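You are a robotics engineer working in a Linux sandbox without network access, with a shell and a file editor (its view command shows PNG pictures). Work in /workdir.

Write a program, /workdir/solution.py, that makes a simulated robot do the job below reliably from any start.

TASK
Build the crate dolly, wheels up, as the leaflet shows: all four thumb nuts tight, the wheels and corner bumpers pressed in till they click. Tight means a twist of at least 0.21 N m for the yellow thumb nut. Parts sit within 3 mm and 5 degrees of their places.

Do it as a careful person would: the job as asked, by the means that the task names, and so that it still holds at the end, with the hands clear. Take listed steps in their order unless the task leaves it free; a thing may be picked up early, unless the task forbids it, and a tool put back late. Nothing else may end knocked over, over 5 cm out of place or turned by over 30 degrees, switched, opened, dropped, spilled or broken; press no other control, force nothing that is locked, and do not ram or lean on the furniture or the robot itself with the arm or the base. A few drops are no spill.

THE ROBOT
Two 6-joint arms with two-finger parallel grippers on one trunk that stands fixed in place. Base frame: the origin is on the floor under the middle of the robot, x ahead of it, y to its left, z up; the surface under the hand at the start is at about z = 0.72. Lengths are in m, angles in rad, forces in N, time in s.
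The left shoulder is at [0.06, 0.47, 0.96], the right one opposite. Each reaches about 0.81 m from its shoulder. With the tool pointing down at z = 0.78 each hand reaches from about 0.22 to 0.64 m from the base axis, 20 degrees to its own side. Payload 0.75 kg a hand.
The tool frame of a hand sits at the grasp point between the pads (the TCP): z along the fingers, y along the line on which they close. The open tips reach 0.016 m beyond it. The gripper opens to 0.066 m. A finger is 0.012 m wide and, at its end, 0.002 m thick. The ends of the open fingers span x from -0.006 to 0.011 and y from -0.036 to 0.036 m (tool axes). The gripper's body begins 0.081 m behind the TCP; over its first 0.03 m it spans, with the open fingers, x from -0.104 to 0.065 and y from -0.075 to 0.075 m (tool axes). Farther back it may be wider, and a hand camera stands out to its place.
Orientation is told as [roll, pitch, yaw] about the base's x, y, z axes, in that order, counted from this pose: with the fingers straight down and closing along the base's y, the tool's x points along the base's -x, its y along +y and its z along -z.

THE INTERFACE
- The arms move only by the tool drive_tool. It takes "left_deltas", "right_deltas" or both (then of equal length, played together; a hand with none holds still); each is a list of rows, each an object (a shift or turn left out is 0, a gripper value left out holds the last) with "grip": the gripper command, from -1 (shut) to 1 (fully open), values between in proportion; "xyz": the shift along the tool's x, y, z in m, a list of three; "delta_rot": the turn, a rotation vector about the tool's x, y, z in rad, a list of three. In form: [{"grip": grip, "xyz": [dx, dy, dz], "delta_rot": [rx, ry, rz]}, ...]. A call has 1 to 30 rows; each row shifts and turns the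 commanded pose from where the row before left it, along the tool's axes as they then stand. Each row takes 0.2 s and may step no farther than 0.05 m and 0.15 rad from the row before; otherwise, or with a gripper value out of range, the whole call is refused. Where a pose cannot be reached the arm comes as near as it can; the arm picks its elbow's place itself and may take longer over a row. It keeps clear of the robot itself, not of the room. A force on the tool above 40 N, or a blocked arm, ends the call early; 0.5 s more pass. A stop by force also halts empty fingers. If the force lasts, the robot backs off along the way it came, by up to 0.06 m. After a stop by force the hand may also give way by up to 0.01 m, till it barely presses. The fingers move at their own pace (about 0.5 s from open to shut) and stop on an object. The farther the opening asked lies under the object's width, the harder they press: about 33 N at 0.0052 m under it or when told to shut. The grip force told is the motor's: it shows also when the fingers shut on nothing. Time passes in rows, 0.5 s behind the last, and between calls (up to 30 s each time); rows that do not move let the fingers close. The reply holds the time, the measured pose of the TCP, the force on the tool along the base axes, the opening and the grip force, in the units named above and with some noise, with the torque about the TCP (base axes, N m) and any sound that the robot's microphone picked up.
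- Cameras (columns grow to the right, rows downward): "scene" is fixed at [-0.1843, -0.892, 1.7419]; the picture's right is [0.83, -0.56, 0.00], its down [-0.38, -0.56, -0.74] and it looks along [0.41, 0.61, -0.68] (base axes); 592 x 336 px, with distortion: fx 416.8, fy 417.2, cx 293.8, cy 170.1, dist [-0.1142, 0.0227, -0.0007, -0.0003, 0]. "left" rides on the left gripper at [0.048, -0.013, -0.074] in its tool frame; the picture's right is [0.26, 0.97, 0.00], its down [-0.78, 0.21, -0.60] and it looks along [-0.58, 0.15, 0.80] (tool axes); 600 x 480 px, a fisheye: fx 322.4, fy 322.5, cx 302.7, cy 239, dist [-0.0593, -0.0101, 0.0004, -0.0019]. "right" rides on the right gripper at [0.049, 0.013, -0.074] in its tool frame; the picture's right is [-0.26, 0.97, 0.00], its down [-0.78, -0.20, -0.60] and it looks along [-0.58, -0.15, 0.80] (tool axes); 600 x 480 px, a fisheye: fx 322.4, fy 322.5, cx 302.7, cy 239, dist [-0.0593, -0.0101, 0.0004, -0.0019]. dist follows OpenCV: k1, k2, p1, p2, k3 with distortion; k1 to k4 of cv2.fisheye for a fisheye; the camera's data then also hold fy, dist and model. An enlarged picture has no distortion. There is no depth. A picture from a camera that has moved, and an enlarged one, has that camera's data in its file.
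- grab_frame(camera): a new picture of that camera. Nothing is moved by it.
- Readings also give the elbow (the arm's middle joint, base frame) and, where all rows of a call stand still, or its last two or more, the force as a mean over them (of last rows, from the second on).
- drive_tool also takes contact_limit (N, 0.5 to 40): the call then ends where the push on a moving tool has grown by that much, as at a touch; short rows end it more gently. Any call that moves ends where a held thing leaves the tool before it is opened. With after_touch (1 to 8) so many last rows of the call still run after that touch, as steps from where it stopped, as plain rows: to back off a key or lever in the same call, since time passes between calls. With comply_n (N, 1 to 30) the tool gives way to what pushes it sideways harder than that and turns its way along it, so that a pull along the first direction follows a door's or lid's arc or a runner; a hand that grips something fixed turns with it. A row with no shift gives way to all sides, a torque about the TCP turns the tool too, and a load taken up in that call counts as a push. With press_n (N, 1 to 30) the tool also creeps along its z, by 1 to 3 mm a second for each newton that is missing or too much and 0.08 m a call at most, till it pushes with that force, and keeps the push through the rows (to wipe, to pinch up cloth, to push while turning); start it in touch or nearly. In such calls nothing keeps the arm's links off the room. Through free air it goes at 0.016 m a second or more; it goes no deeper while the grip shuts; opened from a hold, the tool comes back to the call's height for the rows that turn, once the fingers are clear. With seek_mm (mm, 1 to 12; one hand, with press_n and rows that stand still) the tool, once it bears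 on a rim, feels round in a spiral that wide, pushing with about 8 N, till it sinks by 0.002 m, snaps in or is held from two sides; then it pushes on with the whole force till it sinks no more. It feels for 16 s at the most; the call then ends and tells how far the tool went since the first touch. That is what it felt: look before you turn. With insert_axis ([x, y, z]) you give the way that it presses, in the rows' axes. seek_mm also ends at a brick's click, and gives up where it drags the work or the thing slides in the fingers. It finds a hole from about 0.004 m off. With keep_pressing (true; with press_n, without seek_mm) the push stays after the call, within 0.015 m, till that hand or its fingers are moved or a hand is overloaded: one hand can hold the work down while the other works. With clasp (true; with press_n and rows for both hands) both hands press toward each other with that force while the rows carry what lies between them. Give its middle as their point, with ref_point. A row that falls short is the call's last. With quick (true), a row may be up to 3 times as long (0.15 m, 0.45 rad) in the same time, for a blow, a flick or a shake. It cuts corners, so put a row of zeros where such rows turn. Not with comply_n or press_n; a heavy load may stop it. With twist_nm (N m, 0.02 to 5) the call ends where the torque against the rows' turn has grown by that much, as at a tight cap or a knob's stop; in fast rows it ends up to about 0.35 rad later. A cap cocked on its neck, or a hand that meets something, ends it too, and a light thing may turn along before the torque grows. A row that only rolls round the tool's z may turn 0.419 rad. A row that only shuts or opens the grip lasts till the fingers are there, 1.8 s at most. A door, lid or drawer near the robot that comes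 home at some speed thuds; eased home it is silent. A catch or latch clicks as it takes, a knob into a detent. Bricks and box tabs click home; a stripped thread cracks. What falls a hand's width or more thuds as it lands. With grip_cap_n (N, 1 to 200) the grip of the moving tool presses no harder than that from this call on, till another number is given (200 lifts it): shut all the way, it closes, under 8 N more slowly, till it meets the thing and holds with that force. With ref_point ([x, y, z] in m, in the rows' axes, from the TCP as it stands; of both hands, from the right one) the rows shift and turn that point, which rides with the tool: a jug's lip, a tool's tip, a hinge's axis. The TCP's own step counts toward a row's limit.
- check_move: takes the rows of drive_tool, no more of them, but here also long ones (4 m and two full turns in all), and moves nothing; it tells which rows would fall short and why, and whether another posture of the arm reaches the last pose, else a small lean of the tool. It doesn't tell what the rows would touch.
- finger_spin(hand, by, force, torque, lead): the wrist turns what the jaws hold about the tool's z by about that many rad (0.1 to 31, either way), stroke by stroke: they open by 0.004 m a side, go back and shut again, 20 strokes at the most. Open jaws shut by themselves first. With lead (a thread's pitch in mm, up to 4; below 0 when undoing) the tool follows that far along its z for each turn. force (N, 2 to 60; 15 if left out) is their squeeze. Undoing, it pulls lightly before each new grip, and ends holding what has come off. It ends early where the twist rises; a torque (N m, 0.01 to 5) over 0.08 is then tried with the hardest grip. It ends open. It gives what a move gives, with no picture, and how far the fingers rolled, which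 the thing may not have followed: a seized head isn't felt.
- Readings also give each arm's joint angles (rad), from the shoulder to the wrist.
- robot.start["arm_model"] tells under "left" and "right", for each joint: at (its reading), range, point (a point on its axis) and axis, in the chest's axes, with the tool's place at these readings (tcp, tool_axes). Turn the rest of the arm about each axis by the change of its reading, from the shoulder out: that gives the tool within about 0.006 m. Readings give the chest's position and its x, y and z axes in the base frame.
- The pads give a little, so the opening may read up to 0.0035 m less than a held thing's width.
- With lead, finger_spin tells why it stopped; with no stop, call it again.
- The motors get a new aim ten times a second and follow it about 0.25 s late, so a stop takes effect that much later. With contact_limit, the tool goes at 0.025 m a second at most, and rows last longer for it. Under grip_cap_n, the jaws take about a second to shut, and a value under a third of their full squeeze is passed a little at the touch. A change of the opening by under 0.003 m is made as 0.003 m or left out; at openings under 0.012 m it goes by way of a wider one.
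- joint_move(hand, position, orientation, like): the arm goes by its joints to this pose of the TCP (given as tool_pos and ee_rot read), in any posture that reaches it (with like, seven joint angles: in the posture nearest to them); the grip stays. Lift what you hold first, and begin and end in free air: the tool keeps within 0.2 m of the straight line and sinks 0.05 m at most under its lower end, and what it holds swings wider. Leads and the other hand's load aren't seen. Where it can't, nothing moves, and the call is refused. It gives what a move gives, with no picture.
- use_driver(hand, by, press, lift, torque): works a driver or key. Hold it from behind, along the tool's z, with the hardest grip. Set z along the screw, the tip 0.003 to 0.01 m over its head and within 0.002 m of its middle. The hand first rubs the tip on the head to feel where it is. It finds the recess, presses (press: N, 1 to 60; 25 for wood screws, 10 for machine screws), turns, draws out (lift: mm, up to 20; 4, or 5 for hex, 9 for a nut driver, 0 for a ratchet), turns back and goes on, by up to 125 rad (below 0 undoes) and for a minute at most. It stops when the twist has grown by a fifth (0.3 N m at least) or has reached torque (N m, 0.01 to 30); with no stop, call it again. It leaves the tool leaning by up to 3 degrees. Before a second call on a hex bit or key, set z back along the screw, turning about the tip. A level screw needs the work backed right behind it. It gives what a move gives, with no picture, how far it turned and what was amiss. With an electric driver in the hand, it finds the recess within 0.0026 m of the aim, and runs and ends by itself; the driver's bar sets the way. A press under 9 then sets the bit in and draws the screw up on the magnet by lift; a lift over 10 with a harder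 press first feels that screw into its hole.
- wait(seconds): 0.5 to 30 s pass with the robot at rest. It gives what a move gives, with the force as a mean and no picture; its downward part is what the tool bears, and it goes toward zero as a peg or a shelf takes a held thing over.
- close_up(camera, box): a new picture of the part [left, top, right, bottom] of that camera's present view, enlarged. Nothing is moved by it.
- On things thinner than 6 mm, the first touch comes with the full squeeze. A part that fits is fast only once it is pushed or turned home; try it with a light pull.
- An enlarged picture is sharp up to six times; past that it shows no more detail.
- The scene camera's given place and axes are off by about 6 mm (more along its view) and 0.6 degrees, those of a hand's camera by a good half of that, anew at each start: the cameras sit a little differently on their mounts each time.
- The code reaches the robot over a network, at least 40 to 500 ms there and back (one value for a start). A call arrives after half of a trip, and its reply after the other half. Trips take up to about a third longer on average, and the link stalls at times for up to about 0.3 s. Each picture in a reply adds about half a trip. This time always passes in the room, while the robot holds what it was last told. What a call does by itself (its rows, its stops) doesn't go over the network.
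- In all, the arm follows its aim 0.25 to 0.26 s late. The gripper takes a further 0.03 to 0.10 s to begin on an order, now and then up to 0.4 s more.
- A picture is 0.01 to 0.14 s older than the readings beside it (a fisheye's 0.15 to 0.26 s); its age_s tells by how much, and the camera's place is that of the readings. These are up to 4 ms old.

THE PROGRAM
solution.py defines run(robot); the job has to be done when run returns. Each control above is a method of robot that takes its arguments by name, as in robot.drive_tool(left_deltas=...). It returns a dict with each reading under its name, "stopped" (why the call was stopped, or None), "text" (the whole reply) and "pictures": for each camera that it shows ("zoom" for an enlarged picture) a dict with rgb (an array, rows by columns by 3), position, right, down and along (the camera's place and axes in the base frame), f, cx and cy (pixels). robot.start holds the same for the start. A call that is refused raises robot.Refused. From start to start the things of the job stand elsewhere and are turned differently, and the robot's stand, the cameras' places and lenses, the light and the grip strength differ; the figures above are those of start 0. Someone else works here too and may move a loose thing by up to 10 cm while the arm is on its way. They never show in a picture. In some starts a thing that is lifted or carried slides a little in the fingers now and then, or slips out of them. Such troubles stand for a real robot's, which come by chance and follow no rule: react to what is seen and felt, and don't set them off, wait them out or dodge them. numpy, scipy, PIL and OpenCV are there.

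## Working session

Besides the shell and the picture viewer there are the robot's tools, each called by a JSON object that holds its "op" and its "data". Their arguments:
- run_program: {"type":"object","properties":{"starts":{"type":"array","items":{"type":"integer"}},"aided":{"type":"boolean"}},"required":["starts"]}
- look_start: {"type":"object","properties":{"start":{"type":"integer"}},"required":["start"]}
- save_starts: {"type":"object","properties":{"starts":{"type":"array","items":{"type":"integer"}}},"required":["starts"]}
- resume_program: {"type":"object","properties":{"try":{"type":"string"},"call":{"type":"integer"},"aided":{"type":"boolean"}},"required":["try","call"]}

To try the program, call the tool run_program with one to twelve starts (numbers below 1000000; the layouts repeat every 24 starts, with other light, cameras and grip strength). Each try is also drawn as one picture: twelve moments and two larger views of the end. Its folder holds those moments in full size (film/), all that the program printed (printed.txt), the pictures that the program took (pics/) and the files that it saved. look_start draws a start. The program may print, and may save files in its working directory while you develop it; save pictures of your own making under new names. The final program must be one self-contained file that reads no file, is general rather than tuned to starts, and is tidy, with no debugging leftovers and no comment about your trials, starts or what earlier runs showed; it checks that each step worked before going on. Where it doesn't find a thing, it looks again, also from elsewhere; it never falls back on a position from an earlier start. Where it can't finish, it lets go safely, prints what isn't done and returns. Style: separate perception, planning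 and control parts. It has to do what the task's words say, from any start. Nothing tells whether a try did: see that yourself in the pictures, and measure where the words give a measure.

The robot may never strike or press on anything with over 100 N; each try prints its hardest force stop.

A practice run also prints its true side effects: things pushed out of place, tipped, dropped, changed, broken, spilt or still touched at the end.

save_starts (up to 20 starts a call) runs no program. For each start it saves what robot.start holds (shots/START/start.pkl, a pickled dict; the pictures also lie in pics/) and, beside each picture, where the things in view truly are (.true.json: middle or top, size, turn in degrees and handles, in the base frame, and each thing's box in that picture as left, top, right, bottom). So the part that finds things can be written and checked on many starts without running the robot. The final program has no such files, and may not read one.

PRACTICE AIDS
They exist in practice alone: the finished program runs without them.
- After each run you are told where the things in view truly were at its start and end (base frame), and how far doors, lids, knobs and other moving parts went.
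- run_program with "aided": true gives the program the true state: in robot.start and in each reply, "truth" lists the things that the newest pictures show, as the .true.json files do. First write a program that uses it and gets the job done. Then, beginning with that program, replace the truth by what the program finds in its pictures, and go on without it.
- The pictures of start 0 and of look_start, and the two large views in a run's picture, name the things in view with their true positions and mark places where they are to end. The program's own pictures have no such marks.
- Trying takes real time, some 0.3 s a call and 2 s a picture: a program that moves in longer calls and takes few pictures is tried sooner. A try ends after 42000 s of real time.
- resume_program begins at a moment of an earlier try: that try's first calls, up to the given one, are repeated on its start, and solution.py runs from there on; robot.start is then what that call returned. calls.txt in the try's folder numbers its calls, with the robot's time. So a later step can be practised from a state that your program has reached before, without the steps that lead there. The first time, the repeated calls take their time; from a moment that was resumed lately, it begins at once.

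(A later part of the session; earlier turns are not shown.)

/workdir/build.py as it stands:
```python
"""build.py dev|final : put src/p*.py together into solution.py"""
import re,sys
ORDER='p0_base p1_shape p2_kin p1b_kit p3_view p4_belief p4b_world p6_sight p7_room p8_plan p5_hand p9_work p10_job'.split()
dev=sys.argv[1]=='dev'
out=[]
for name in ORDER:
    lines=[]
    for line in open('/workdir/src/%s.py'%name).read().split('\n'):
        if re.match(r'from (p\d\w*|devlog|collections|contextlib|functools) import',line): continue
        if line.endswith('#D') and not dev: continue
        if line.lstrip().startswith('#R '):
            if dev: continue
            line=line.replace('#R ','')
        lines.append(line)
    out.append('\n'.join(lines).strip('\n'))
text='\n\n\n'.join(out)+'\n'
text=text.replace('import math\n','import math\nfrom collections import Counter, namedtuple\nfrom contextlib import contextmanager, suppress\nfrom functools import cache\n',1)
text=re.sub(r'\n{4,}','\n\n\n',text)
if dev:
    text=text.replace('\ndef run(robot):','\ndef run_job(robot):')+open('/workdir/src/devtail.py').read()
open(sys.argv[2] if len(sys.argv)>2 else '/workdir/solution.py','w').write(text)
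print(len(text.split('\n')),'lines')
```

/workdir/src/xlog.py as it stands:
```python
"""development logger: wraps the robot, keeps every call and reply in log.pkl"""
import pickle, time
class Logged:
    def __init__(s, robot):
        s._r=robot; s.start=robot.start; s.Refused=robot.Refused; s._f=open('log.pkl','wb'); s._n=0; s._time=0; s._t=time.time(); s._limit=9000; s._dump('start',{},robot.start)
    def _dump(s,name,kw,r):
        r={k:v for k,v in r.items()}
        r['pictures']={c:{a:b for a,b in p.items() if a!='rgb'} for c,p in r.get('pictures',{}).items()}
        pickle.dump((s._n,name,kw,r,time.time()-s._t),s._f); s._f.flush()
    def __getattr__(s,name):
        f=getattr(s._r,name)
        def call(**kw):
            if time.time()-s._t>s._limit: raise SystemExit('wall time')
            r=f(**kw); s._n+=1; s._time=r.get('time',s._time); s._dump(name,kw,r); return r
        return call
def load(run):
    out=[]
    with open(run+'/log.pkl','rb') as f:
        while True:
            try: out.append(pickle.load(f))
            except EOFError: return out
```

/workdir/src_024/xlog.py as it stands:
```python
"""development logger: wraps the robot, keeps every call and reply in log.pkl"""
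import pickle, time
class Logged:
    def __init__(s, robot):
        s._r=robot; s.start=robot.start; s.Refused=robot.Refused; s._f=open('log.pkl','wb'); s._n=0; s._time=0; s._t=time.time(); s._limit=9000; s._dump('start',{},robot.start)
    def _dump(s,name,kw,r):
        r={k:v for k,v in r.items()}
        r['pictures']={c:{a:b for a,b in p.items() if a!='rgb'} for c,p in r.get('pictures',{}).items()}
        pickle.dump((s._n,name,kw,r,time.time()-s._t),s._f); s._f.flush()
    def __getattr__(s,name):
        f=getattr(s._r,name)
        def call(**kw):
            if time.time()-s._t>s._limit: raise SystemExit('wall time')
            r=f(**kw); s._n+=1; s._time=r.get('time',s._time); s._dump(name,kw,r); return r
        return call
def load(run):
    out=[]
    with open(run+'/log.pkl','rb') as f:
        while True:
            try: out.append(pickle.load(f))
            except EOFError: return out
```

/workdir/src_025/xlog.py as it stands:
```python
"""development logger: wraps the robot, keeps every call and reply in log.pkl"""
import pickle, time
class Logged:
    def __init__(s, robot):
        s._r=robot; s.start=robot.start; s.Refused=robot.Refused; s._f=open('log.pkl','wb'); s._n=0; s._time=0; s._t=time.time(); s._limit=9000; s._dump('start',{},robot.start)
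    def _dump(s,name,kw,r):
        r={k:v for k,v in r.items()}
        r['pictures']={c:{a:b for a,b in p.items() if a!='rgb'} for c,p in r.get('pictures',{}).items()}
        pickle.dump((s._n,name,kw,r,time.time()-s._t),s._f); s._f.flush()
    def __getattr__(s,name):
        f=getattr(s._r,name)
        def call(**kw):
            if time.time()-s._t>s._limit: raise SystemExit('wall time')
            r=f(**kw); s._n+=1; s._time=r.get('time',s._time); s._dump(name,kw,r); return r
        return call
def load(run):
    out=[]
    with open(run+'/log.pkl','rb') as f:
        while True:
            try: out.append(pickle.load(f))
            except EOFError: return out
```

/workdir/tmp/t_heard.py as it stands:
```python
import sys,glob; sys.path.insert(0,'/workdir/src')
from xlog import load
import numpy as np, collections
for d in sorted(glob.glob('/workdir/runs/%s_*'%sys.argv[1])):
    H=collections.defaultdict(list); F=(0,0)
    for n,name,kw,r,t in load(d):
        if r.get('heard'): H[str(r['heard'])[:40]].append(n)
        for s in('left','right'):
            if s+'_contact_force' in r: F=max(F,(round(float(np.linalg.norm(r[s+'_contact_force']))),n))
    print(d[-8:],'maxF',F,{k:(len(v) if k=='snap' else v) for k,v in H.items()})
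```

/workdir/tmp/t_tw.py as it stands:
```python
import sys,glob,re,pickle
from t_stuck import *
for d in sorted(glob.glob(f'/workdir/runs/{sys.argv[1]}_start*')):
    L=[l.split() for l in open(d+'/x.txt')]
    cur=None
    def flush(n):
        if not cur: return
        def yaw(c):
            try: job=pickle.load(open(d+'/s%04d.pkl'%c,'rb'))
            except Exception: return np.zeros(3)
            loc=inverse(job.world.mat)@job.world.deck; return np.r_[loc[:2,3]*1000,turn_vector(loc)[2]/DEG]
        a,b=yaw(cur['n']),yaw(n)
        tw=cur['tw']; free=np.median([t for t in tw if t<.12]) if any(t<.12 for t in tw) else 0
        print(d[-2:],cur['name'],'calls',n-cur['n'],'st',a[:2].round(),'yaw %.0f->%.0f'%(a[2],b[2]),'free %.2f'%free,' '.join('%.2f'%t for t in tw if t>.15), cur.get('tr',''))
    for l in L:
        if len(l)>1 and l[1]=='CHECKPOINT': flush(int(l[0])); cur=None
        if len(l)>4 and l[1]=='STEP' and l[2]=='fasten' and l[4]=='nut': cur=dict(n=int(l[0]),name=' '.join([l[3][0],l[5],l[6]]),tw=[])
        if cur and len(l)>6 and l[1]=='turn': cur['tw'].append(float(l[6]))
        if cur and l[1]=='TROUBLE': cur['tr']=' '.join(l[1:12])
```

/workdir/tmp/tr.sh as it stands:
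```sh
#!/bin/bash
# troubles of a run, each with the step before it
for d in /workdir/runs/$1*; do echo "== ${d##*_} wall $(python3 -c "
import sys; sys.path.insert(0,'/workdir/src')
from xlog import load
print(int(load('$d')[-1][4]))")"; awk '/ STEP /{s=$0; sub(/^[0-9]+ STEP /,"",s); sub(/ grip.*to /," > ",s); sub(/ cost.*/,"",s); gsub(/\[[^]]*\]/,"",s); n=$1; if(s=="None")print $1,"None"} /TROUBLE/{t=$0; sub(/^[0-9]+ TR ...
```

```bash
cd /workdir; cp -r src src_027; python3 build.py dev
df -h . | tail -1
```

```text
3358 lines
/dev/vda        252G  7.3G   74G   9% /
```

{"op": "run_program", "data": {"starts": [120,121,122,123,124,125,126,127,128,129,112,115]}}

```text
start 120: the program ran to its end; ended at 1746 s after 1179 calls; force stops 0; side effects: none; picture: runs/033_start120/film.png
truly, at the start (base frame, m): dolly brace middle [0.307, 0.142, 0.74], turned -90.0 degrees; dolly brace middle [0.307, -0.202, 0.74], turned -90.0 degrees; wheel fork middle [0.416, 0.228, 0.747], turned -90.0 degrees; wheel fork middle [0.543, 0.228, 0.747], turned -90.0 degrees; wheel fork middle [0.415, -0.288, 0.747], turned -90.0 degrees; wheel fork middle [0.542, -0.288, 0.747], turned -90.0 degrees; yellow thumb nut middle [0.249, 0.135, 0.728], turned 79.0 degrees; dolly wheel middle [0.541, 0.473, 0.739], turned 72.0 degrees; corner bumper middle [0.436, 0.355, 0.736], turned -78.0 degrees; yellow thumb nut middle [0.456, 0.426, 0.728], turned 94.0 degrees; dolly wheel middle [0.61, 0.34, 0.745], turned -20.0 degrees; corner bumper middle [0.547, 0.363, 0.736], turned -90.0 degrees; yellow thumb nut middle [0.377, -0.355, 0.734], turned -90.0 degrees; dolly wheel middle [0.457, -0.358, 0.751], turned -90.0 degrees; corner bumper middle [0.395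, -0.44, 0.736], turned 124.0 degrees; yellow thumb nut middle [0.295, -0.425, 0.734], turned 108.0 degrees
truly, at the end (base frame, m): dolly brace middle [0.549, -0.031, 0.746], turned -90.0 degrees; dolly brace middle [0.417, -0.031, 0.746], turned -90.0 degrees; wheel fork middle [0.418, 0.076, 0.771], turned 180.0 degrees; wheel fork middle [0.55, 0.075, 0.771], turned 180.0 degrees; wheel fork middle [0.549, -0.138, 0.771], turned 0.0 degrees; wheel fork middle [0.416, -0.137, 0.771], turned 0.0 degrees; yellow thumb nut middle [0.549, 0.041, 0.761], turned 79.0 degrees; dolly wheel middle [0.418, 0.105, 0.784], turned 180.0 degrees; corner bumper middle [0.596, 0.156, 0.753], turned 148.0 degrees; yellow thumb nut middle [0.417, 0.042, 0.761], turned 117.0 degrees; dolly wheel middle [0.55, 0.104, 0.784], turned 180.0 degrees; corner bumper middle [0.372, 0.157, 0.753], turned -134.0 degrees; yellow thumb nut middle [0.416, -0.102, 0.761], turned -9.0 degrees; dolly wheel middle [0.548, -0.166, 0.784], turned -1.0 degrees; corner bumper middle [0.593, -0.218, 0.753], turned -99.0 degrees; yellow thumb nut middle [0.548, -0.103, 0.761], turned -124.0 degrees
The dolly is built.

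start 121: the program ran to its end; ended at 2319 s after 1262 calls; force stops 0; side effects: none; picture: runs/033_start121/film.png
truly, at the start (base frame, m): dolly brace middle [0.307, 0.092, 0.74], turned -90.0 degrees; dolly brace middle [0.307, -0.252, 0.74], turned -90.0 degrees; wheel fork middle [0.416, 0.178, 0.747], turned -90.0 degrees; wheel fork middle [0.543, 0.178, 0.747], turned -90.0 degrees; wheel fork middle [0.415, -0.338, 0.747], turned -90.0 degrees; wheel fork middle [0.542, -0.338, 0.747], turned -90.0 degrees; yellow thumb nut middle [0.401, 0.243, 0.734], turned 26.0 degrees; dolly wheel middle [0.57, 0.423, 0.739], turned 91.0 degrees; corner bumper middle [0.337, 0.352, 0.734], turned -52.0 degrees; yellow thumb nut middle [0.318, 0.298, 0.734], turned 89.0 degrees; dolly wheel middle [0.606, 0.255, 0.745], turned -88.0 degrees; corner bumper middle [0.547, 0.313, 0.736], turned -90.0 degrees; yellow thumb nut middle [0.377, -0.405, 0.734], turned -90.0 degrees; dolly wheel middle [0.457, -0.408, 0.751], turned -90.0 degrees; corner bumper middle [0.603, -0.524, 0.73], turned -42.0 degrees; yellow thumb nut middle [0.545, -0.529, 0.728], turned 175.0 degrees
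truly, at the end (base frame, m): dolly brace middle [0.548, -0.079, 0.746], turned -90.0 degrees; dolly brace middle [0.416, -0.078, 0.746], turned -90.0 degrees; wheel fork middle [0.416, 0.028, 0.771], turned 180.0 degrees; wheel fork middle [0.549, 0.028, 0.771], turned -180.0 degrees; wheel fork middle [0.548, -0.185, 0.771], turned 0.0 degrees; wheel fork middle [0.416, -0.186, 0.771], turned 0.0 degrees; yellow thumb nut middle [0.416, -0.007, 0.761], turned -115.0 degrees; dolly wheel middle [0.416, 0.057, 0.784], turned -180.0 degrees; corner bumper middle [0.37, 0.108, 0.753], turned -5.0 degrees; yellow thumb nut middle [0.548, -0.007, 0.761], turned -72.0 degrees; dolly wheel middle [0.549, 0.056, 0.784], turned -180.0 degrees; corner bumper middle [0.594, 0.108, 0.753], turned 164.0 degrees; yellow thumb nut middle [0.416, -0.151, 0.761], turned -166.0 degrees; dolly wheel middle [0.548, -0.213, 0.784], turned 0.0 degrees; corner bumper middle [0.37, -0.266, 0.753], turned 57.0 degrees; yellow thumb nut middle [0.548, -0.151, 0.761], turned -58.0 degrees
The dolly is built.

start 122: the program ran to its end; ended at 1869 s after 1272 calls; force stops 0; side effects: none; picture: runs/033_start122/film.png
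truly, at the start (base frame, m): dolly brace middle [0.307, 0.142, 0.74], turned -90.0 degrees; dolly brace middle [0.307, -0.202, 0.74], turned -90.0 degrees; wheel fork middle [0.399, 0.306, 0.747], turned 176.0 degrees; wheel fork middle [0.543, 0.228, 0.747], turned -90.0 degrees; wheel fork middle [0.415, -0.288, 0.747], turned -90.0 degrees; wheel fork middle [0.542, -0.288, 0.747], turned -90.0 degrees; yellow thumb nut middle [0.471, 0.346, 0.734], turned 111.0 degrees; dolly wheel middle [0.487, 0.439, 0.739], turned -55.0 degrees; corner bumper middle [0.295, 0.389, 0.736], turned 38.0 degrees; yellow thumb nut middle [0.452, 0.28, 0.734], turned -10.0 degrees; dolly wheel middle [0.547, 0.298, 0.751], turned -90.0 degrees; corner bumper middle [0.547, 0.363, 0.736], turned -90.0 degrees; yellow thumb nut middle [0.377, -0.355, 0.734], turned -90.0 degrees; dolly wheel middle [0.457, -0.358, 0.751], turned -90.0 degrees; corner bumper middle [0.457, -0.485, 0.73], turned -59.0 degrees; yellow thumb nut middle [0.377, -0.42, 0.734], turned -90.0 degrees
truly, at the end (base frame, m): dolly brace middle [0.547, -0.03, 0.746], turned -90.0 degrees; dolly brace middle [0.415, -0.03, 0.746], turned -90.0 degrees; wheel fork middle [0.547, 0.076, 0.771], turned -180.0 degrees; wheel fork middle [0.414, 0.076, 0.771], turned -180.0 degrees; wheel fork middle [0.415, -0.137, 0.771], turned 0.0 degrees; wheel fork middle [0.548, -0.136, 0.771], turned 0.0 degrees; yellow thumb nut middle [0.415, 0.042, 0.761], turned 140.0 degrees; dolly wheel middle [0.414, 0.105, 0.784], turned -180.0 degrees; corner bumper middle [0.368, 0.157, 0.753], turned -4.0 degrees; yellow thumb nut middle [0.547, 0.042, 0.761], turned -155.0 degrees; dolly wheel middle [0.547, 0.105,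 0.784], turned -180.0 degrees; corner bumper middle [0.592, 0.157, 0.753], turned 165.0 degrees; yellow thumb nut middle [0.415, -0.102, 0.761], turned -164.0 degrees; dolly wheel middle [0.548, -0.164, 0.784], turned 0.0 degrees; corner bumper middle [0.594, -0.217, 0.753], turned 46.0 degrees; yellow thumb nut middle [0.547, -0.102, 0.761], turned 22.0 degrees
The dolly is built.

start 123: the program ran to its end; ended at 1962 s after 1205 calls; force stops 0; side effects: none; picture: runs/033_start123/film.png
truly, at the start (base frame, m): dolly brace middle [0.357, 0.192, 0.74], turned -90.0 degrees; dolly brace middle [0.357, -0.152, 0.74], turned -90.0 degrees; wheel fork middle [0.465, 0.32, 0.747], turned 17.0 degrees; wheel fork middle [0.593, 0.278, 0.747], turned -90.0 degrees; wheel fork middle [0.465, -0.238, 0.747], turned -90.0 degrees; wheel fork middle [0.632, -0.248, 0.747], turned -80.0 degrees; yellow thumb nut middle [0.548, 0.519, 0.728], turned 76.0 degrees; dolly wheel middle [0.464, 0.417, 0.745], turned 83.0 degrees; corner bumper middle [0.467, 0.498, 0.73], turned -68.0 degrees; yellow thumb nut middle [0.523, 0.428, 0.734], turned 78.0 degrees; dolly wheel middle [0.595, 0.358, 0.745], turned 167.0 degrees; corner bumper middle [0.597, 0.413, 0.736], turned -90.0 degrees; yellow thumb nut middle [0.427, -0.305, 0.734], turned -90.0 degrees; dolly wheel middle [0.507, -0.308, 0.751], turned -90.0 degrees; corner bumper middle [0.413, -0.392, 0.736], turned -114.0 degrees; yellow thumb nut middle [0.671, -0.387, 0.731], turned -89.0 degrees
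truly, at the end (base frame, m): dolly brace middle [0.466, 0.02, 0.746], turned -90.0 degrees; dolly brace middle [0.598, 0.019, 0.746], turned -90.0 degrees; wheel fork middle [0.598, 0.125, 0.771], turned 180.0 degrees; wheel fork middle [0.467, 0.126, 0.771], turned 180.0 degrees; wheel fork middle [0.466, -0.088, 0.771], turned -1.0 degrees; wheel fork middle [0.598, -0.086, 0.771], turned 0.0 degrees; yellow thumb nut middle [0.466, 0.092, 0.761], turned 173.0 degrees; dolly wheel middle [0.467, 0.154, 0.784], turned -180.0 degrees; corner bumper middle [0.42, 0.207, 0.753], turned -55.0 degrees; yellow thumb nut middle [0.598, 0.092, 0.761], turned 29.0 degrees; dolly wheel middle [0.599, 0.154, 0.784], turned 180.0 degrees; corner bumper middle [0.644, 0.207, 0.753], turned -134.0 degrees; yellow thumb nut middle [0.598, -0.052, 0.761], turned 24.0 degrees; dolly wheel middle [0.598, -0.115, 0.784], turned 0.0 degrees; corner bumper middle [0.643, -0.167, 0.753], turned 5.0 degrees; yellow thumb nut middle [0.466, -0.052, 0.761], turned -122.0 degrees
The dolly is built.

start 124: the program ran to its end; ended at 1948 s after 1284 calls; force stops 0; side effects: none; picture: runs/033_start124/film.png
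truly, at the start (base frame, m): dolly brace middle [0.307, 0.192, 0.74], turned -90.0 degrees; dolly brace middle [0.307, -0.152, 0.74], turned -90.0 degrees; wheel fork middle [0.424, 0.295, 0.747], turned 12.0 degrees; wheel fork middle [0.542, 0.278, 0.747], turned -90.0 degrees; wheel fork middle [0.415, -0.238, 0.747], turned -90.0 degrees; wheel fork middle [0.542, -0.238, 0.747], turned -90.0 degrees; yellow thumb nut middle [0.333, 0.521, 0.728], turned 113.0 degrees; dolly wheel middle [0.282, 0.436, 0.745], turned 131.0 degrees; corner bumper middle [0.503, 0.506, 0.73], turned 13.0 degrees; yellow thumb nut middle [0.354, 0.45, 0.728], turned 78.0 degrees; dolly wheel middle [0.505, 0.391, 0.745], turned 116.0 degrees; corner bumper middle [0.607, 0.405, 0.736], turned -158.0 degrees; yellow thumb nut middle [0.377, -0.305, 0.734], turned -90.0 degrees; dolly wheel middle [0.429, -0.304, 0.745], turned -79.0 degrees; corner bumper middle [0.436, -0.421, 0.73], turned 65.0 degrees; yellow thumb nut middle [0.515, -0.337, 0.734], turned 171.0 degrees
truly, at the end (base frame, m): dolly brace middle [0.418, 0.02, 0.746], turned -90.0 degrees; dolly brace middle [0.55, 0.02, 0.746], turned -90.0 degrees; wheel fork middle [0.551, 0.126, 0.771], turned 180.0 degrees; wheel fork middle [0.419, 0.126, 0.771], turned 180.0 degrees; wheel fork middle [0.417, -0.086, 0.771], turned 0.0 degrees; wheel fork middle [0.55, -0.087, 0.771], turned 0.0 degrees; yellow thumb nut middle [0.418, 0.092, 0.761], turned 44.0 degrees; dolly wheel middle [0.551, 0.155, 0.784], turned 180.0 degrees; corner bumper middle [0.596, 0.206, 0.753], turned 162.0 degrees; yellow thumb nut middle [0.55, 0.091, 0.761], turned -17.0 degrees; dolly wheel middle [0.419, 0.154, 0.784], turned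 180.0 degrees; corner bumper middle [0.372, 0.207, 0.753], turned -54.0 degrees; yellow thumb nut middle [0.549, -0.053, 0.761], turned 157.0 degrees; dolly wheel middle [0.417, -0.114, 0.784], turned 179.0 degrees; corner bumper middle [0.595, -0.168, 0.753], turned 122.0 degrees; yellow thumb nut middle [0.417, -0.052, 0.761], turned 90.0 degrees
The dolly is built.

start 125: the program ran to its end; ended at 2761 s after 1490 calls; force stops 1, the hardest at 40 N; side effects: none; picture: runs/033_start125/film.png
truly, at the start (base frame, m): dolly brace middle [0.407, 0.192, 0.74], turned -90.0 degrees; dolly brace middle [0.407, -0.152, 0.74], turned -90.0 degrees; wheel fork middle [0.516, 0.278, 0.747], turned -90.0 degrees; wheel fork middle [0.643, 0.278, 0.747], turned -90.0 degrees; wheel fork middle [0.515, -0.238, 0.747], turned -90.0 degrees; wheel fork middle [0.642, -0.238, 0.747], turned -90.0 degrees; yellow thumb nut middle [0.388, 0.487, 0.728], turned -164.0 degrees; dolly wheel middle [0.486, 0.464, 0.739], turned 5.0 degrees; corner bumper middle [0.5, 0.408, 0.736], turned -1.0 degrees; yellow thumb nut middle [0.634, 0.494, 0.728], turned 96.0 degrees; dolly wheel middle [0.691, 0.34, 0.745], turned 10.0 degrees; corner bumper middle [0.674, 0.414, 0.736], turned -180.0 degrees; yellow thumb nut middle [0.499, -0.313, 0.734], turned -145.0 degrees; dolly wheel middle [0.557, -0.308, 0.751], turned -90.0 degrees; corner bumper middle [0.729, -0.433, 0.73], turned 81.0 degrees; yellow thumb nut middle [0.391, -0.382, 0.734], turned -8.0 degrees
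truly, at the end (base frame, m): dolly brace middle [0.519, 0.018, 0.746], turned -90.0 degrees; dolly brace middle [0.651, 0.017, 0.746], turned -90.0 degrees; wheel fork middle [0.651, 0.124, 0.771], turned 180.0 degrees; wheel fork middle [0.519, 0.125, 0.771], turned 180.0 degrees; wheel fork middle [0.517, -0.088, 0.771], turned 0.0 degrees; wheel fork middle [0.65, -0.089, 0.771], turned 0.0 degrees; yellow thumb nut middle [0.518, 0.09, 0.761], turned -83.0 degrees; dolly wheel middle [0.519, 0.153, 0.784], turned 180.0 degrees; corner bumper middle [0.697, 0.204, 0.753], turned -135.0 degrees; yellow thumb nut middle [0.65, 0.089, 0.761], turned 61.0 degrees; dolly wheel middle [0.651, 0.152, 0.784], turned -180.0 degrees; corner bumper middle [0.473, 0.205, 0.753], turned -78.0 degrees; yellow thumb nut middle [0.518, -0.054, 0.761], turned 8.0 degrees; dolly wheel middle [0.65, -0.117, 0.784], turned 0.0 degrees; corner bumper middle [0.471, -0.169, 0.753], turned 48.0 degrees; yellow thumb nut middle [0.65, -0.055, 0.761], turned -126.0 degrees
The dolly is built.

start 126: the program ran to its end; ended at 2382 s after 1225 calls; force stops 0; side effects: none; picture: runs/033_start126/film.png
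truly, at the start (base frame, m): dolly brace middle [0.357, 0.042, 0.74], turned -90.0 degrees; dolly brace middle [0.357, -0.302, 0.74], turned -90.0 degrees; wheel fork middle [0.465, 0.128, 0.747], turned -90.0 degrees; wheel fork middle [0.592, 0.128, 0.747], turned -90.0 degrees; wheel fork middle [0.475, -0.401, 0.747], turned 88.0 degrees; wheel fork middle [0.592, -0.388, 0.747], turned -90.0 degrees; yellow thumb nut middle [0.369, 0.256, 0.734], turned 127.0 degrees; dolly wheel middle [0.437, 0.307, 0.739], turned 94.0 degrees; corner bumper middle [0.535, 0.343, 0.73], turned -173.0 degrees; yellow thumb nut middle [0.301, 0.106, 0.728], turned -121.0 degrees; dolly wheel middle [0.597, 0.198, 0.751], turned -90.0 degrees; corner bumper middle [0.62, 0.267, 0.736], turned -64.0 degrees; yellow thumb nut middle [0.427, -0.455, 0.734], turned -90.0 degrees; dolly wheel middle [0.507, -0.458, 0.751], turned -90.0 degrees; corner bumper middle [0.651, -0.532, 0.736], turned 112.0 degrees; yellow thumb nut middle [0.515, -0.579, 0.728], turned -114.0 degrees
truly, at the end (base frame, m): dolly brace middle [0.6, -0.131, 0.746], turned -90.0 degrees; dolly brace middle [0.467, -0.13, 0.746], turned 90.0 degrees; wheel fork middle [0.467, -0.024, 0.771], turned 179.0 degrees; wheel fork middle [0.599, -0.024, 0.771], turned -180.0 degrees; wheel fork middle [0.468, -0.237, 0.771], turned 0.0 degrees; wheel fork middle [0.6, -0.237, 0.771], turned 0.0 degrees; yellow thumb nut middle [0.467, -0.058, 0.761], turned -30.0 degrees; dolly wheel middle [0.467, 0.004, 0.784], turned -180.0 degrees; corner bumper middle [0.645, 0.057, 0.753], turned 25.0 degrees; yellow thumb nut middle [0.599, -0.058, 0.761], turned -172.0 degrees; dolly wheel middle [0.599, 0.004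, 0.784], turned 1.0 degrees; corner bumper middle [0.421, 0.057, 0.753], turned -79.0 degrees; yellow thumb nut middle [0.468, -0.202, 0.761], turned -93.0 degrees; dolly wheel middle [0.6, -0.265, 0.784], turned 1.0 degrees; corner bumper middle [0.422, -0.317, 0.753], turned 25.0 degrees; yellow thumb nut middle [0.6, -0.202, 0.761], turned 36.0 degrees
The dolly is built.

start 127: the program ran to its end; ended at 2044 s after 1236 calls; force stops 0; side effects: none; picture: runs/033_start127/film.png
truly, at the start (base frame, m): dolly brace middle [0.357, 0.192, 0.74], turned -90.0 degrees; dolly brace middle [0.357, -0.152, 0.74], turned -90.0 degrees; wheel fork middle [0.478, 0.486, 0.741], turned -87.0 degrees; wheel fork middle [0.636, 0.258, 0.747], turned -90.0 degrees; wheel fork middle [0.47, -0.222, 0.747], turned -104.0 degrees; wheel fork middle [0.592, -0.238, 0.747], turned -90.0 degrees; yellow thumb nut middle [0.293, 0.08, 0.728], turned 54.0 degrees; dolly wheel middle [0.434, 0.364, 0.745], turned -110.0 degrees; corner bumper middle [0.451, 0.286, 0.736], turned -113.0 degrees; yellow thumb nut middle [0.296, 0.211, 0.728], turned 114.0 degrees; dolly wheel middle [0.597, 0.348, 0.751], turned -90.0 degrees; corner bumper middle [0.664, 0.332, 0.736], turned 86.0 degrees; yellow thumb nut middle [0.427, -0.305, 0.734], turned -90.0 degrees; dolly wheel middle [0.507, -0.308, 0.751], turned -90.0 degrees; corner bumper middle [0.336, -0.375, 0.736], turned 3.0 degrees; yellow thumb nut middle [0.416, -0.395, 0.734], turned 46.0 degrees
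truly, at the end (base frame, m): dolly brace middle [0.466, 0.022, 0.746], turned -90.0 degrees; dolly brace middle [0.598, 0.02, 0.746], turned -90.0 degrees; wheel fork middle [0.467, 0.128, 0.771], turned 179.0 degrees; wheel fork middle [0.599, 0.127, 0.771], turned 180.0 degrees; wheel fork middle [0.598, -0.087, 0.771], turned 0.0 degrees; wheel fork middle [0.466, -0.085, 0.771], turned 0.0 degrees; yellow thumb nut middle [0.466, 0.094, 0.761], turned -147.0 degrees; dolly wheel middle [0.467, 0.156, 0.784], turned 180.0 degrees; corner bumper middle [0.645, 0.207, 0.753], turned 122.0 degrees; yellow thumb nut middle [0.598, 0.093, 0.761], turned -37.0 degrees; dolly wheel middle [0.599, 0.156, 0.784], turned 0.0 degrees; corner bumper middle [0.421, 0.209, 0.753], turned -152.0 degrees; yellow thumb nut middle [0.465, -0.05, 0.761], turned -170.0 degrees; dolly wheel middle [0.598, -0.115, 0.784], turned 180.0 degrees; corner bumper middle [0.419, -0.165, 0.753], turned 140.0 degrees; yellow thumb nut middle [0.597, -0.051, 0.761], turned -7.0 degrees
The dolly is built.

start 128: the program ran to its end; ended at 2117 s after 1194 calls; force stops 0; side effects: none; picture: runs/033_start128/film.png
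truly, at the start (base frame, m): dolly brace middle [0.357, 0.092, 0.74], turned -90.0 degrees; dolly brace middle [0.357, -0.252, 0.74], turned -90.0 degrees; wheel fork middle [0.466, 0.178, 0.747], turned -90.0 degrees; wheel fork middle [0.604, 0.18, 0.747], turned 81.0 degrees; wheel fork middle [0.465, -0.338, 0.747], turned -90.0 degrees; wheel fork middle [0.601, -0.339, 0.747], turned 84.0 degrees; yellow thumb nut middle [0.646, 0.397, 0.728], turned -13.0 degrees; dolly wheel middle [0.51, 0.305, 0.745], turned -168.0 degrees; corner bumper middle [0.574, 0.412, 0.73], turned 60.0 degrees; yellow thumb nut middle [0.403, 0.305, 0.734], turned -116.0 degrees; dolly wheel middle [0.656, 0.273, 0.745], turned 71.0 degrees; corner bumper middle [0.597, 0.313, 0.736], turned -90.0 degrees; yellow thumb nut middle [0.427, -0.405, 0.734], turned -90.0 degrees; dolly wheel middle [0.507, -0.408, 0.751], turned -90.0 degrees; corner bumper middle [0.539, -0.507, 0.735], turned 172.0 degrees; yellow thumb nut middle [0.336, -0.508, 0.731], turned 143.0 degrees
truly, at the end (base frame, m): dolly brace middle [0.466, -0.078, 0.746], turned -91.0 degrees; dolly brace middle [0.598, -0.079, 0.746], turned 90.0 degrees; wheel fork middle [0.468, 0.028, 0.771], turned 180.0 degrees; wheel fork middle [0.599, 0.027, 0.771], turned -180.0 degrees; wheel fork middle [0.599, -0.185, 0.771], turned 0.0 degrees; wheel fork middle [0.466, -0.184, 0.771], turned 0.0 degrees; yellow thumb nut middle [0.467, -0.006, 0.761], turned -47.0 degrees; dolly wheel middle [0.468, 0.057, 0.784], turned 180.0 degrees; corner bumper middle [0.422, 0.109, 0.753], turned 0.0 degrees; yellow thumb nut middle [0.599, -0.007, 0.761], turned -3.0 degrees; dolly wheel middle [0.599, 0.056, 0.784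], turned 179.0 degrees; corner bumper middle [0.646, 0.108, 0.753], turned -121.0 degrees; yellow thumb nut middle [0.598, -0.151, 0.761], turned -20.0 degrees; dolly wheel middle [0.598, -0.214, 0.784], turned 0.0 degrees; corner bumper middle [0.419, -0.265, 0.753], turned 139.0 degrees; yellow thumb nut middle [0.466, -0.15, 0.761], turned -102.0 degrees
The dolly is built.

start 129: the program ran to its end; ended at 1911 s after 1193 calls; force stops 0; side effects: none; picture: runs/033_start129/film.png
truly, at the start (base frame, m): dolly brace middle [0.307, 0.142, 0.74], turned -90.0 degrees; dolly brace middle [0.307, -0.202, 0.74], turned -90.0 degrees; wheel fork middle [0.415, 0.228, 0.747], turned -90.0 degrees; wheel fork middle [0.542, 0.228, 0.747], turned -90.0 degrees; wheel fork middle [0.439, -0.271, 0.747], turned 84.0 degrees; wheel fork middle [0.557, -0.274, 0.747], turned 77.0 degrees; yellow thumb nut middle [0.368, 0.352, 0.734], turned -64.0 degrees; dolly wheel middle [0.403, 0.434, 0.739], turned 92.0 degrees; corner bumper middle [0.251, 0.202, 0.73], turned 154.0 degrees; yellow thumb nut middle [0.273, 0.431, 0.728], turned -73.0 degrees; dolly wheel middle [0.504, 0.29, 0.745], turned 20.0 degrees; corner bumper middle [0.524, 0.368, 0.736], turned 136.0 degrees; yellow thumb nut middle [0.373, -0.336, 0.734], turned 96.0 degrees; dolly wheel middle [0.457, -0.358, 0.751], turned -90.0 degrees; corner bumper middle [0.323, -0.482, 0.73], turned 171.0 degrees; yellow thumb nut middle [0.584, -0.412, 0.734], turned -97.0 degrees
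truly, at the end (base frame, m): dolly brace middle [0.551, -0.03, 0.746], turned -90.0 degrees; dolly brace middle [0.418, -0.032, 0.746], turned -90.0 degrees; wheel fork middle [0.419, 0.075, 0.771], turned -180.0 degrees; wheel fork middle [0.55, 0.076, 0.771], turned 180.0 degrees; wheel fork middle [0.418, -0.138, 0.771], turned 0.0 degrees; wheel fork middle [0.551, -0.137, 0.771], turned 0.0 degrees; yellow thumb nut middle [0.418, 0.041, 0.761], turned 18.0 degrees; dolly wheel middle [0.419, 0.103, 0.784], turned -180.0 degrees; corner bumper middle [0.372, 0.156, 0.753], turned 110.0 degrees; yellow thumb nut middle [0.55, 0.041, 0.761], turned 116.0 degrees; dolly wheel middle [0.55, 0.104, 0.784], turned -180.0 degrees; corner bumper middle [0.596, 0.156, 0.753], turned 0.0 degrees; yellow thumb nut middle [0.55, -0.103, 0.761], turned -158.0 degrees; dolly wheel middle [0.551, -0.166, 0.784], turned 0.0 degrees; corner bumper middle [0.372, -0.218, 0.753], turned -175.0 degrees; yellow thumb nut middle [0.418, -0.103, 0.761], turned -51.0 degrees
The dolly is built.

start 112: the program ran to its end; ended at 2149 s after 1261 calls; force stops 0; side effects: none; picture: runs/033_start112/film.png
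truly, at the start (base frame, m): dolly brace middle [0.357, 0.192, 0.74], turned -90.0 degrees; dolly brace middle [0.357, -0.152, 0.74], turned -90.0 degrees; wheel fork middle [0.466, 0.278, 0.747], turned -90.0 degrees; wheel fork middle [0.625, 0.481, 0.744], turned 41.0 degrees; wheel fork middle [0.465, -0.238, 0.747], turned -90.0 degrees; wheel fork middle [0.611, -0.237, 0.747], turned 92.0 degrees; yellow thumb nut middle [0.381, 0.52, 0.728], turned -175.0 degrees; dolly wheel middle [0.506, 0.393, 0.745], turned -72.0 degrees; corner bumper middle [0.35, 0.393, 0.736], turned 2.0 degrees; yellow thumb nut middle [0.482, 0.486, 0.728], turned 30.0 degrees; dolly wheel middle [0.576, 0.304, 0.745], turned -65.0 degrees; corner bumper middle [0.66, 0.358, 0.736], turned 139.0 degrees; yellow thumb nut middle [0.427, -0.305, 0.734], turned -90.0 degrees; dolly wheel middle [0.507, -0.308, 0.751], turned -90.0 degrees; corner bumper middle [0.592, -0.41, 0.734], turned -166.0 degrees; yellow thumb nut middle [0.444, -0.426, 0.728], turned -159.0 degrees
truly, at the end (base frame, m): dolly brace middle [0.468, 0.019, 0.746], turned -89.0 degrees; dolly brace middle [0.599, 0.021, 0.746], turned -89.0 degrees; wheel fork middle [0.599, 0.127, 0.771], turned -179.0 degrees; wheel fork middle [0.466, 0.126, 0.771], turned -179.0 degrees; wheel fork middle [0.601, -0.086, 0.771], turned 1.0 degrees; wheel fork middle [0.469, -0.088, 0.771], turned 1.0 degrees; yellow thumb nut middle [0.466, 0.091, 0.761], turned 32.0 degrees; dolly wheel middle [0.466, 0.154, 0.784], turned -179.0 degrees; corner bumper middle [0.643, 0.209, 0.753], turned -150.0 degrees; yellow thumb nut middle [0.598, 0.093, 0.761], turned -19.0 degrees; dolly wheel middle [0.598, 0.156, 0.784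], turned -179.0 degrees; corner bumper middle [0.419, 0.205, 0.753], turned -119.0 degrees; yellow thumb nut middle [0.6, -0.051, 0.761], turned 89.0 degrees; dolly wheel middle [0.602, -0.115, 0.784], turned 1.0 degrees; corner bumper middle [0.424, -0.168, 0.753], turned -74.0 degrees; yellow thumb nut middle [0.468, -0.053, 0.761], turned -70.0 degrees
The dolly is built.

start 115: the program ran to its end; ended at 2653 s after 1633 calls; force stops 0; side effects: none; picture: runs/033_start115/film.png
truly, at the start (base frame, m): dolly brace middle [0.407, 0.092, 0.74], turned -90.0 degrees; dolly brace middle [0.407, -0.252, 0.74], turned -90.0 degrees; wheel fork middle [0.513, 0.219, 0.747], turned -162.0 degrees; wheel fork middle [0.643, 0.178, 0.747], turned -90.0 degrees; wheel fork middle [0.515, -0.338, 0.747], turned -90.0 degrees; wheel fork middle [0.642, -0.338, 0.747], turned -90.0 degrees; yellow thumb nut middle [0.348, 0.167, 0.728], turned -96.0 degrees; dolly wheel middle [0.568, 0.409, 0.739], turned -141.0 degrees; corner bumper middle [0.479, 0.425, 0.73], turned 134.0 degrees; yellow thumb nut middle [0.433, 0.285, 0.734], turned -97.0 degrees; dolly wheel middle [0.612, 0.301, 0.745], turned 126.0 degrees; corner bumper middle [0.692, 0.307, 0.736], turned 69.0 degrees; yellow thumb nut middle [0.477, -0.405, 0.734], turned -90.0 degrees; dolly wheel middle [0.557, -0.408, 0.751], turned -90.0 degrees; corner bumper middle [0.547, -0.504, 0.736], turned -63.0 degrees; yellow thumb nut middle [0.41, -0.521, 0.728], turned 142.0 degrees
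truly, at the end (base frame, m): dolly brace middle [0.651, -0.079, 0.746], turned -90.0 degrees; dolly brace middle [0.519, -0.079, 0.746], turned -90.0 degrees; wheel fork middle [0.52, 0.027, 0.771], turned 180.0 degrees; wheel fork middle [0.652, 0.026, 0.771], turned 180.0 degrees; wheel fork middle [0.519, -0.186, 0.771], turned 0.0 degrees; wheel fork middle [0.651, -0.186, 0.771], turned 0.0 degrees; yellow thumb nut middle [0.651, -0.008, 0.761], turned -175.0 degrees; dolly wheel middle [0.52, 0.055, 0.784], turned 180.0 degrees; corner bumper middle [0.473, 0.108, 0.753], turned -29.0 degrees; yellow thumb nut middle [0.519, -0.007, 0.761], turned 25.0 degrees; dolly wheel middle [0.652, 0.054, 0.784], turned 179.0 degrees; corner bumper middle [0.697, 0.107, 0.753], turned -39.0 degrees; yellow thumb nut middle [0.65, -0.152, 0.761], turned -80.0 degrees; dolly wheel middle [0.651, -0.215, 0.784], turned -180.0 degrees; corner bumper middle [0.696, -0.267, 0.753], turned 15.0 degrees; yellow thumb nut middle [0.518, -0.151, 0.761], turned 158.0 degrees
The dolly is built.
```

```bash
cd /workdir; ls runs | sed 's/_start.*//' | uniq -c | tail -12; cd tmp; bash tr.sh 033 2>/dev/null || (cd ..; bash tmp/tr.sh 033); python3 t_heard.py 033; python3 t_tw.py 033
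```

```text
      3 016
     12 017
      3 018
      1 019
     12 020
     12 021
     12 022
     12 023
     12 024
     12 025
     12 026
     12 033
== start112 wall 4077
87-91 carry right fork  > ('mat', array()) | the fork is no longer there 
91 SEARCH fork 0
1092-1117 carry left bumper  > far left | the bumper has slid too far in the hand 
1121 SEARCH bumper 0
== start115 wall 4291
36 SEARCH nut 0
56 SEARCH nut 0
327 SEARCH nut 1
1199-1230 carry left bumper  > far left | the bumper has slid too far in the hand 
1239-1287 carry left bumper  > far left | the bumper has slid too far in the hand 
1298-1324 carry left bumper  > far left | the bumper has slid too far in the hand 
1402-1435 carry right bumper  > near right | the bumper has slid too far in the hand 
1443-1469 carry left bumper  > near left | the bumper has slid too far in the hand 
1500-1532 carry right bumper  > near right | the bumper has slid too far in the hand 
== start120 wall 3608
218-221 carry left nut  > near left | the nut lies otherwise than it seemed 
== start121 wall 4129
136-139 carry right fork  > far right | the fork is no longer there 
139 SEARCH fork 0
1053-1086 carry right bumper  > far right | the bumper has slid too far in the hand 
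1090 SEARCH bumper 0
== start122 wall 3640
36 SEARCH wheel 0
188-192 carry right fork  > far right | the fork is no longer there 
192 SEARCH fork 0
195-208 carry right fork  > far right | S:the held thing left the tool; the comman
208 SEARCH fork 0
== start123 wall 4629
153-183 Shift(station=(-0.094, -0.022), pitc | S:the held thing left the tool; the comman
== start124 wall 4130
61-148 carry left brace  > far | the far brace does not go on 
1061-1066 carry left wheel  > near left | the wheel is no longer there 
1066 SEARCH wheel 0
== start125 wall 4963
36 SEARCH nut 0
221-235 carry right fork  > far right | S:the held thing left the tool; the comman
235 SEARCH fork 0
305-313 Nudge(cost=np.float64(7.0), hand=<p1 | the arm cannot go there 
313 SEARCH fork 0
326 SEARCH fork 0
888-967 fasten right nut far right | S:the force on the tool passed its limit a
1272-1302 carry right bumper  > far right | the bumper has slid too far in the hand 
1412-1445 carry right bumper  > near right | the bumper has slid too far in the hand 
== start126 wall 4224
923-934 carry left wheel  > near left | S:the held thing left the tool; the comman
934 SEARCH wheel 0
1091-1120 Shift(station=(0.04, 0.0), pitch=8) | S:the held thing left the tool; the comman
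== start127 wall 4028
146-150 carry left brace  > far | the brace is no longer there 
150 SEARCH brace 0
212-225 carry left fork  > far left | S:the held thing left the tool; the comman
225 SEARCH fork 0
864-895 carry right wheel  > far right | the wheel has slid too far in the hand 
== start128 wall 4128
== start129 wall 3600
start112 maxF (25, 1156) {'snap': 8}
start115 maxF (26, 1369) {'snap': 8}
start120 maxF (27, 503) {'snap': 8}
start121 maxF (29, 255) {'snap': 8}
start122 maxF (27, 980) {'snap': 8, 'pop': [1086]}
start123 maxF (28, 178) {'snap': 8}
start124 maxF (26, 187) {'snap': 8}
start125 maxF (38, 312) {'snap': 8}
start126 maxF (25, 1187) {'snap': 8}
start127 maxF (24, 839) {'snap': 8}
start128 maxF (26, 190) {'snap': 8}
start129 maxF (24, 927) {'snap': 8}
12 r far right calls 110 st [-92. -23.] yaw -0->0 free 0.06 0.23 0.30 0.37 0.37 0.38 0.41 
12 l far left calls 102 st [-91. -23.] yaw 1->-1 free 0.04 0.32 0.43 0.51 
12 r near right calls 120 st [-87. -23.] yaw -1->0 free 0.02 0.16 0.31 0.24 0.20 0.33 0.32 0.40 0.49 
12 l near left calls 112 st [-84. -22.] yaw 0->-1 free 0.02 0.20 0.39 0.45 0.42 
15 r far right calls 112 st [-92.   0.] yaw 0->0 free 0.05 0.19 0.33 0.34 0.41 0.48 
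15 r near right calls 117 st [-91.  -1.] yaw 0->-0 free 0.06 0.17 0.20 0.26 0.27 0.17 0.31 0.29 0.48 0.53 
15 l near left calls 129 st [-87.  -2.] yaw -1->-1 free 0.04 0.39 0.47 0.36 0.32 0.18 0.21 0.35 0.49 
15 r far left calls 85 st [-134.  -55.] yaw 0->-5 free 0.07 0.20 0.32 0.38 0.40 0.44 0.24 
20 r near right calls 115 st [38. -3.] yaw -0->0 free 0.06 0.35 0.44 0.50 
20 l near left calls 118 st [39. -4.] yaw 0->0 free 0.04 0.20 0.22 0.25 0.29 0.35 0.39 0.50 
20 l far left calls 103 st [-50.  23.] yaw 1->-0 free 0.05 0.20 0.32 0.16 0.27 0.36 0.46 0.48 
20 r far right calls 89 st [-45.  24.] yaw -1->-0 free 0.07 0.17 0.26 0.22 0.32 0.39 0.47 0.49 
21 r far right calls 108 st [41.  0.] yaw -0->-0 free 0.05 0.39 0.46 0.53 
21 r near left calls 106 st [44.  0.] yaw 0->-1 free 0.04 0.24 0.27 0.40 0.39 0.47 0.52 
21 r near right calls 110 st [47.  9.] yaw -1->-1 free 0.01 0.22 0.23 0.34 0.37 0.49 
21 l far left calls 96 st [-71.  52.] yaw 0->1 free 0.04 0.34 0.39 0.37 0.29 0.24 0.46 0.51 
22 l near left calls 112 st [42.  2.] yaw 0->0 free 0.05 0.25 0.32 0.36 0.45 0.22 0.36 0.50 
22 r near right calls 119 st [41.  1.] yaw 1->1 free 0.03 0.22 0.23 0.16 0.38 0.55 
22 r far right calls 113 st [-51.  23.] yaw 0->1 free 0.03 0.28 0.26 0.33 0.47 0.24 0.35 0.40 0.54 
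22 l far left calls 107 st [-49.  25.] yaw 1->0 free 0.05 0.21 0.21 0.35 0.34 0.33 0.42 0.46 
23 r far right calls 87 st [-93. -24.] yaw -0->0 free 0.06 0.24 0.26 0.36 0.33 0.38 0.53 
23 l far left calls 102 st [-90. -26.] yaw -0->-1 free 0.03 0.26 0.29 0.37 0.37 0.41 0.41 
23 l near left calls 110 st [-88. -27.] yaw -2->-2 free 0.08 0.24 0.29 0.23 0.39 0.37 0.44 0.62 
23 r near right calls 104 st [-82. -27.] yaw -2->-3 free 0.06 0.27 0.28 0.31 0.41 0.48 
24 r near right calls 119 st [40. -0.] yaw -0->-0 free 0.04 0.24 0.25 0.36 0.42 0.22 0.40 0.48 
24 l near left calls 110 st [41.  0.] yaw -0->-0 free 0.01 0.16 0.30 0.40 0.43 0.53 
24 r far right calls 104 st [-51. -13.] yaw 0->1 free 0.05 0.26 0.35 0.37 0.45 0.47 
24 l far left calls 101 st [-48. -13.] yaw 1->0 free 0.04 0.19 0.39 0.51 
25 l far left calls 96 st [-91.  21.] yaw -0->-2 free 0.04 0.34 0.25 0.32 0.42 0.47 
25 r near right calls 121 st [-85.  21.] yaw -3->-1 free 0.04 0.22 0.24 0.32 0.43 0.42 
25 l near left calls 113 st [-78.  25.] yaw -1->-3 free 0.03 0.25 0.18 0.22 0.26 0.35 0.29 0.41 0.43 0.32 0.27 0.21 0.36 0.23 0.33 0.39 
25 r far right calls 79 st [-93. -54.] yaw 1->3 free 0.00  TROUBLE stopped in row 2 (right hand): the force on the
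25 r far right calls 48 st [-136.  -19.] yaw 1->1 free 0.01 0.28 0.40 0.49 
26 r far right calls 105 st [-92. -11.] yaw 0->2 free 0.04 0.17 0.28 0.31 0.19 0.31 0.44 0.44 
26 r near right calls 116 st [-89.  -9.] yaw 2->3 free 0.02 0.16 0.38 0.38 0.37 0.51 
26 r near left calls 101 st [-84. -10.] yaw 2->0 free 0.03 0.23 0.26 0.21 0.30 0.33 0.48 0.47 
26 r far left calls 97 st [-94. -23.] yaw 0->-0 free 0.02 0.20 0.39 0.45 0.53 
27 l far left calls 106 st [-92.  -1.] yaw -1->-2 free 0.03 0.18 0.28 0.20 0.34 0.45 0.44 
27 r near right calls 102 st [-88.  -1.] yaw -2->-2 free 0.01 0.17 0.36 0.36 0.46 0.56 
27 l near left calls 108 st [-84.  -4.] yaw -2->-3 free 0.01 0.16 0.16 0.27 0.21 0.24 0.35 0.39 0.42 0.48 
27 r far right calls 114 st [-70. -57.] yaw 1->3 free 0.04 0.16 0.29 0.32 0.38 0.27 0.17 0.51 
28 r far right calls 112 st [-92.  57.] yaw -0->-0 free 0.06 0.20 0.21 0.28 0.28 0.32 0.42 0.45 
28 l near left calls 99 st [-90.  56.] yaw -0->-0 free 0.04 0.22 0.25 0.31 0.39 0.34 0.37 0.50 
28 l far left calls 123 st [-92.  55.] yaw -0->0 free 0.04 0.30 0.39 0.42 0.52 
28 r near right calls 107 st [-88.  62.] yaw -0->-0 free 0.05 0.27 0.19 0.17 0.47 0.43 
29 r near right calls 136 st [39. -1.] yaw 0->0 free 0.06 0.25 0.30 0.37 0.40 0.50 
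29 l near left calls 117 st [41. -4.] yaw -0->-0 free 0.05 0.28 0.24 0.28 0.35 0.43 0.55 
29 r far right calls 100 st [-72.  -1.] yaw -1->-0 free 0.03 0.23 0.34 0.39 0.43 0.22 0.35 0.44 
29 l far left calls 106 st [-67.  -3.] yaw -0->-0 free 0.04 0.17 0.29 0.38 0.44 0.54 
```

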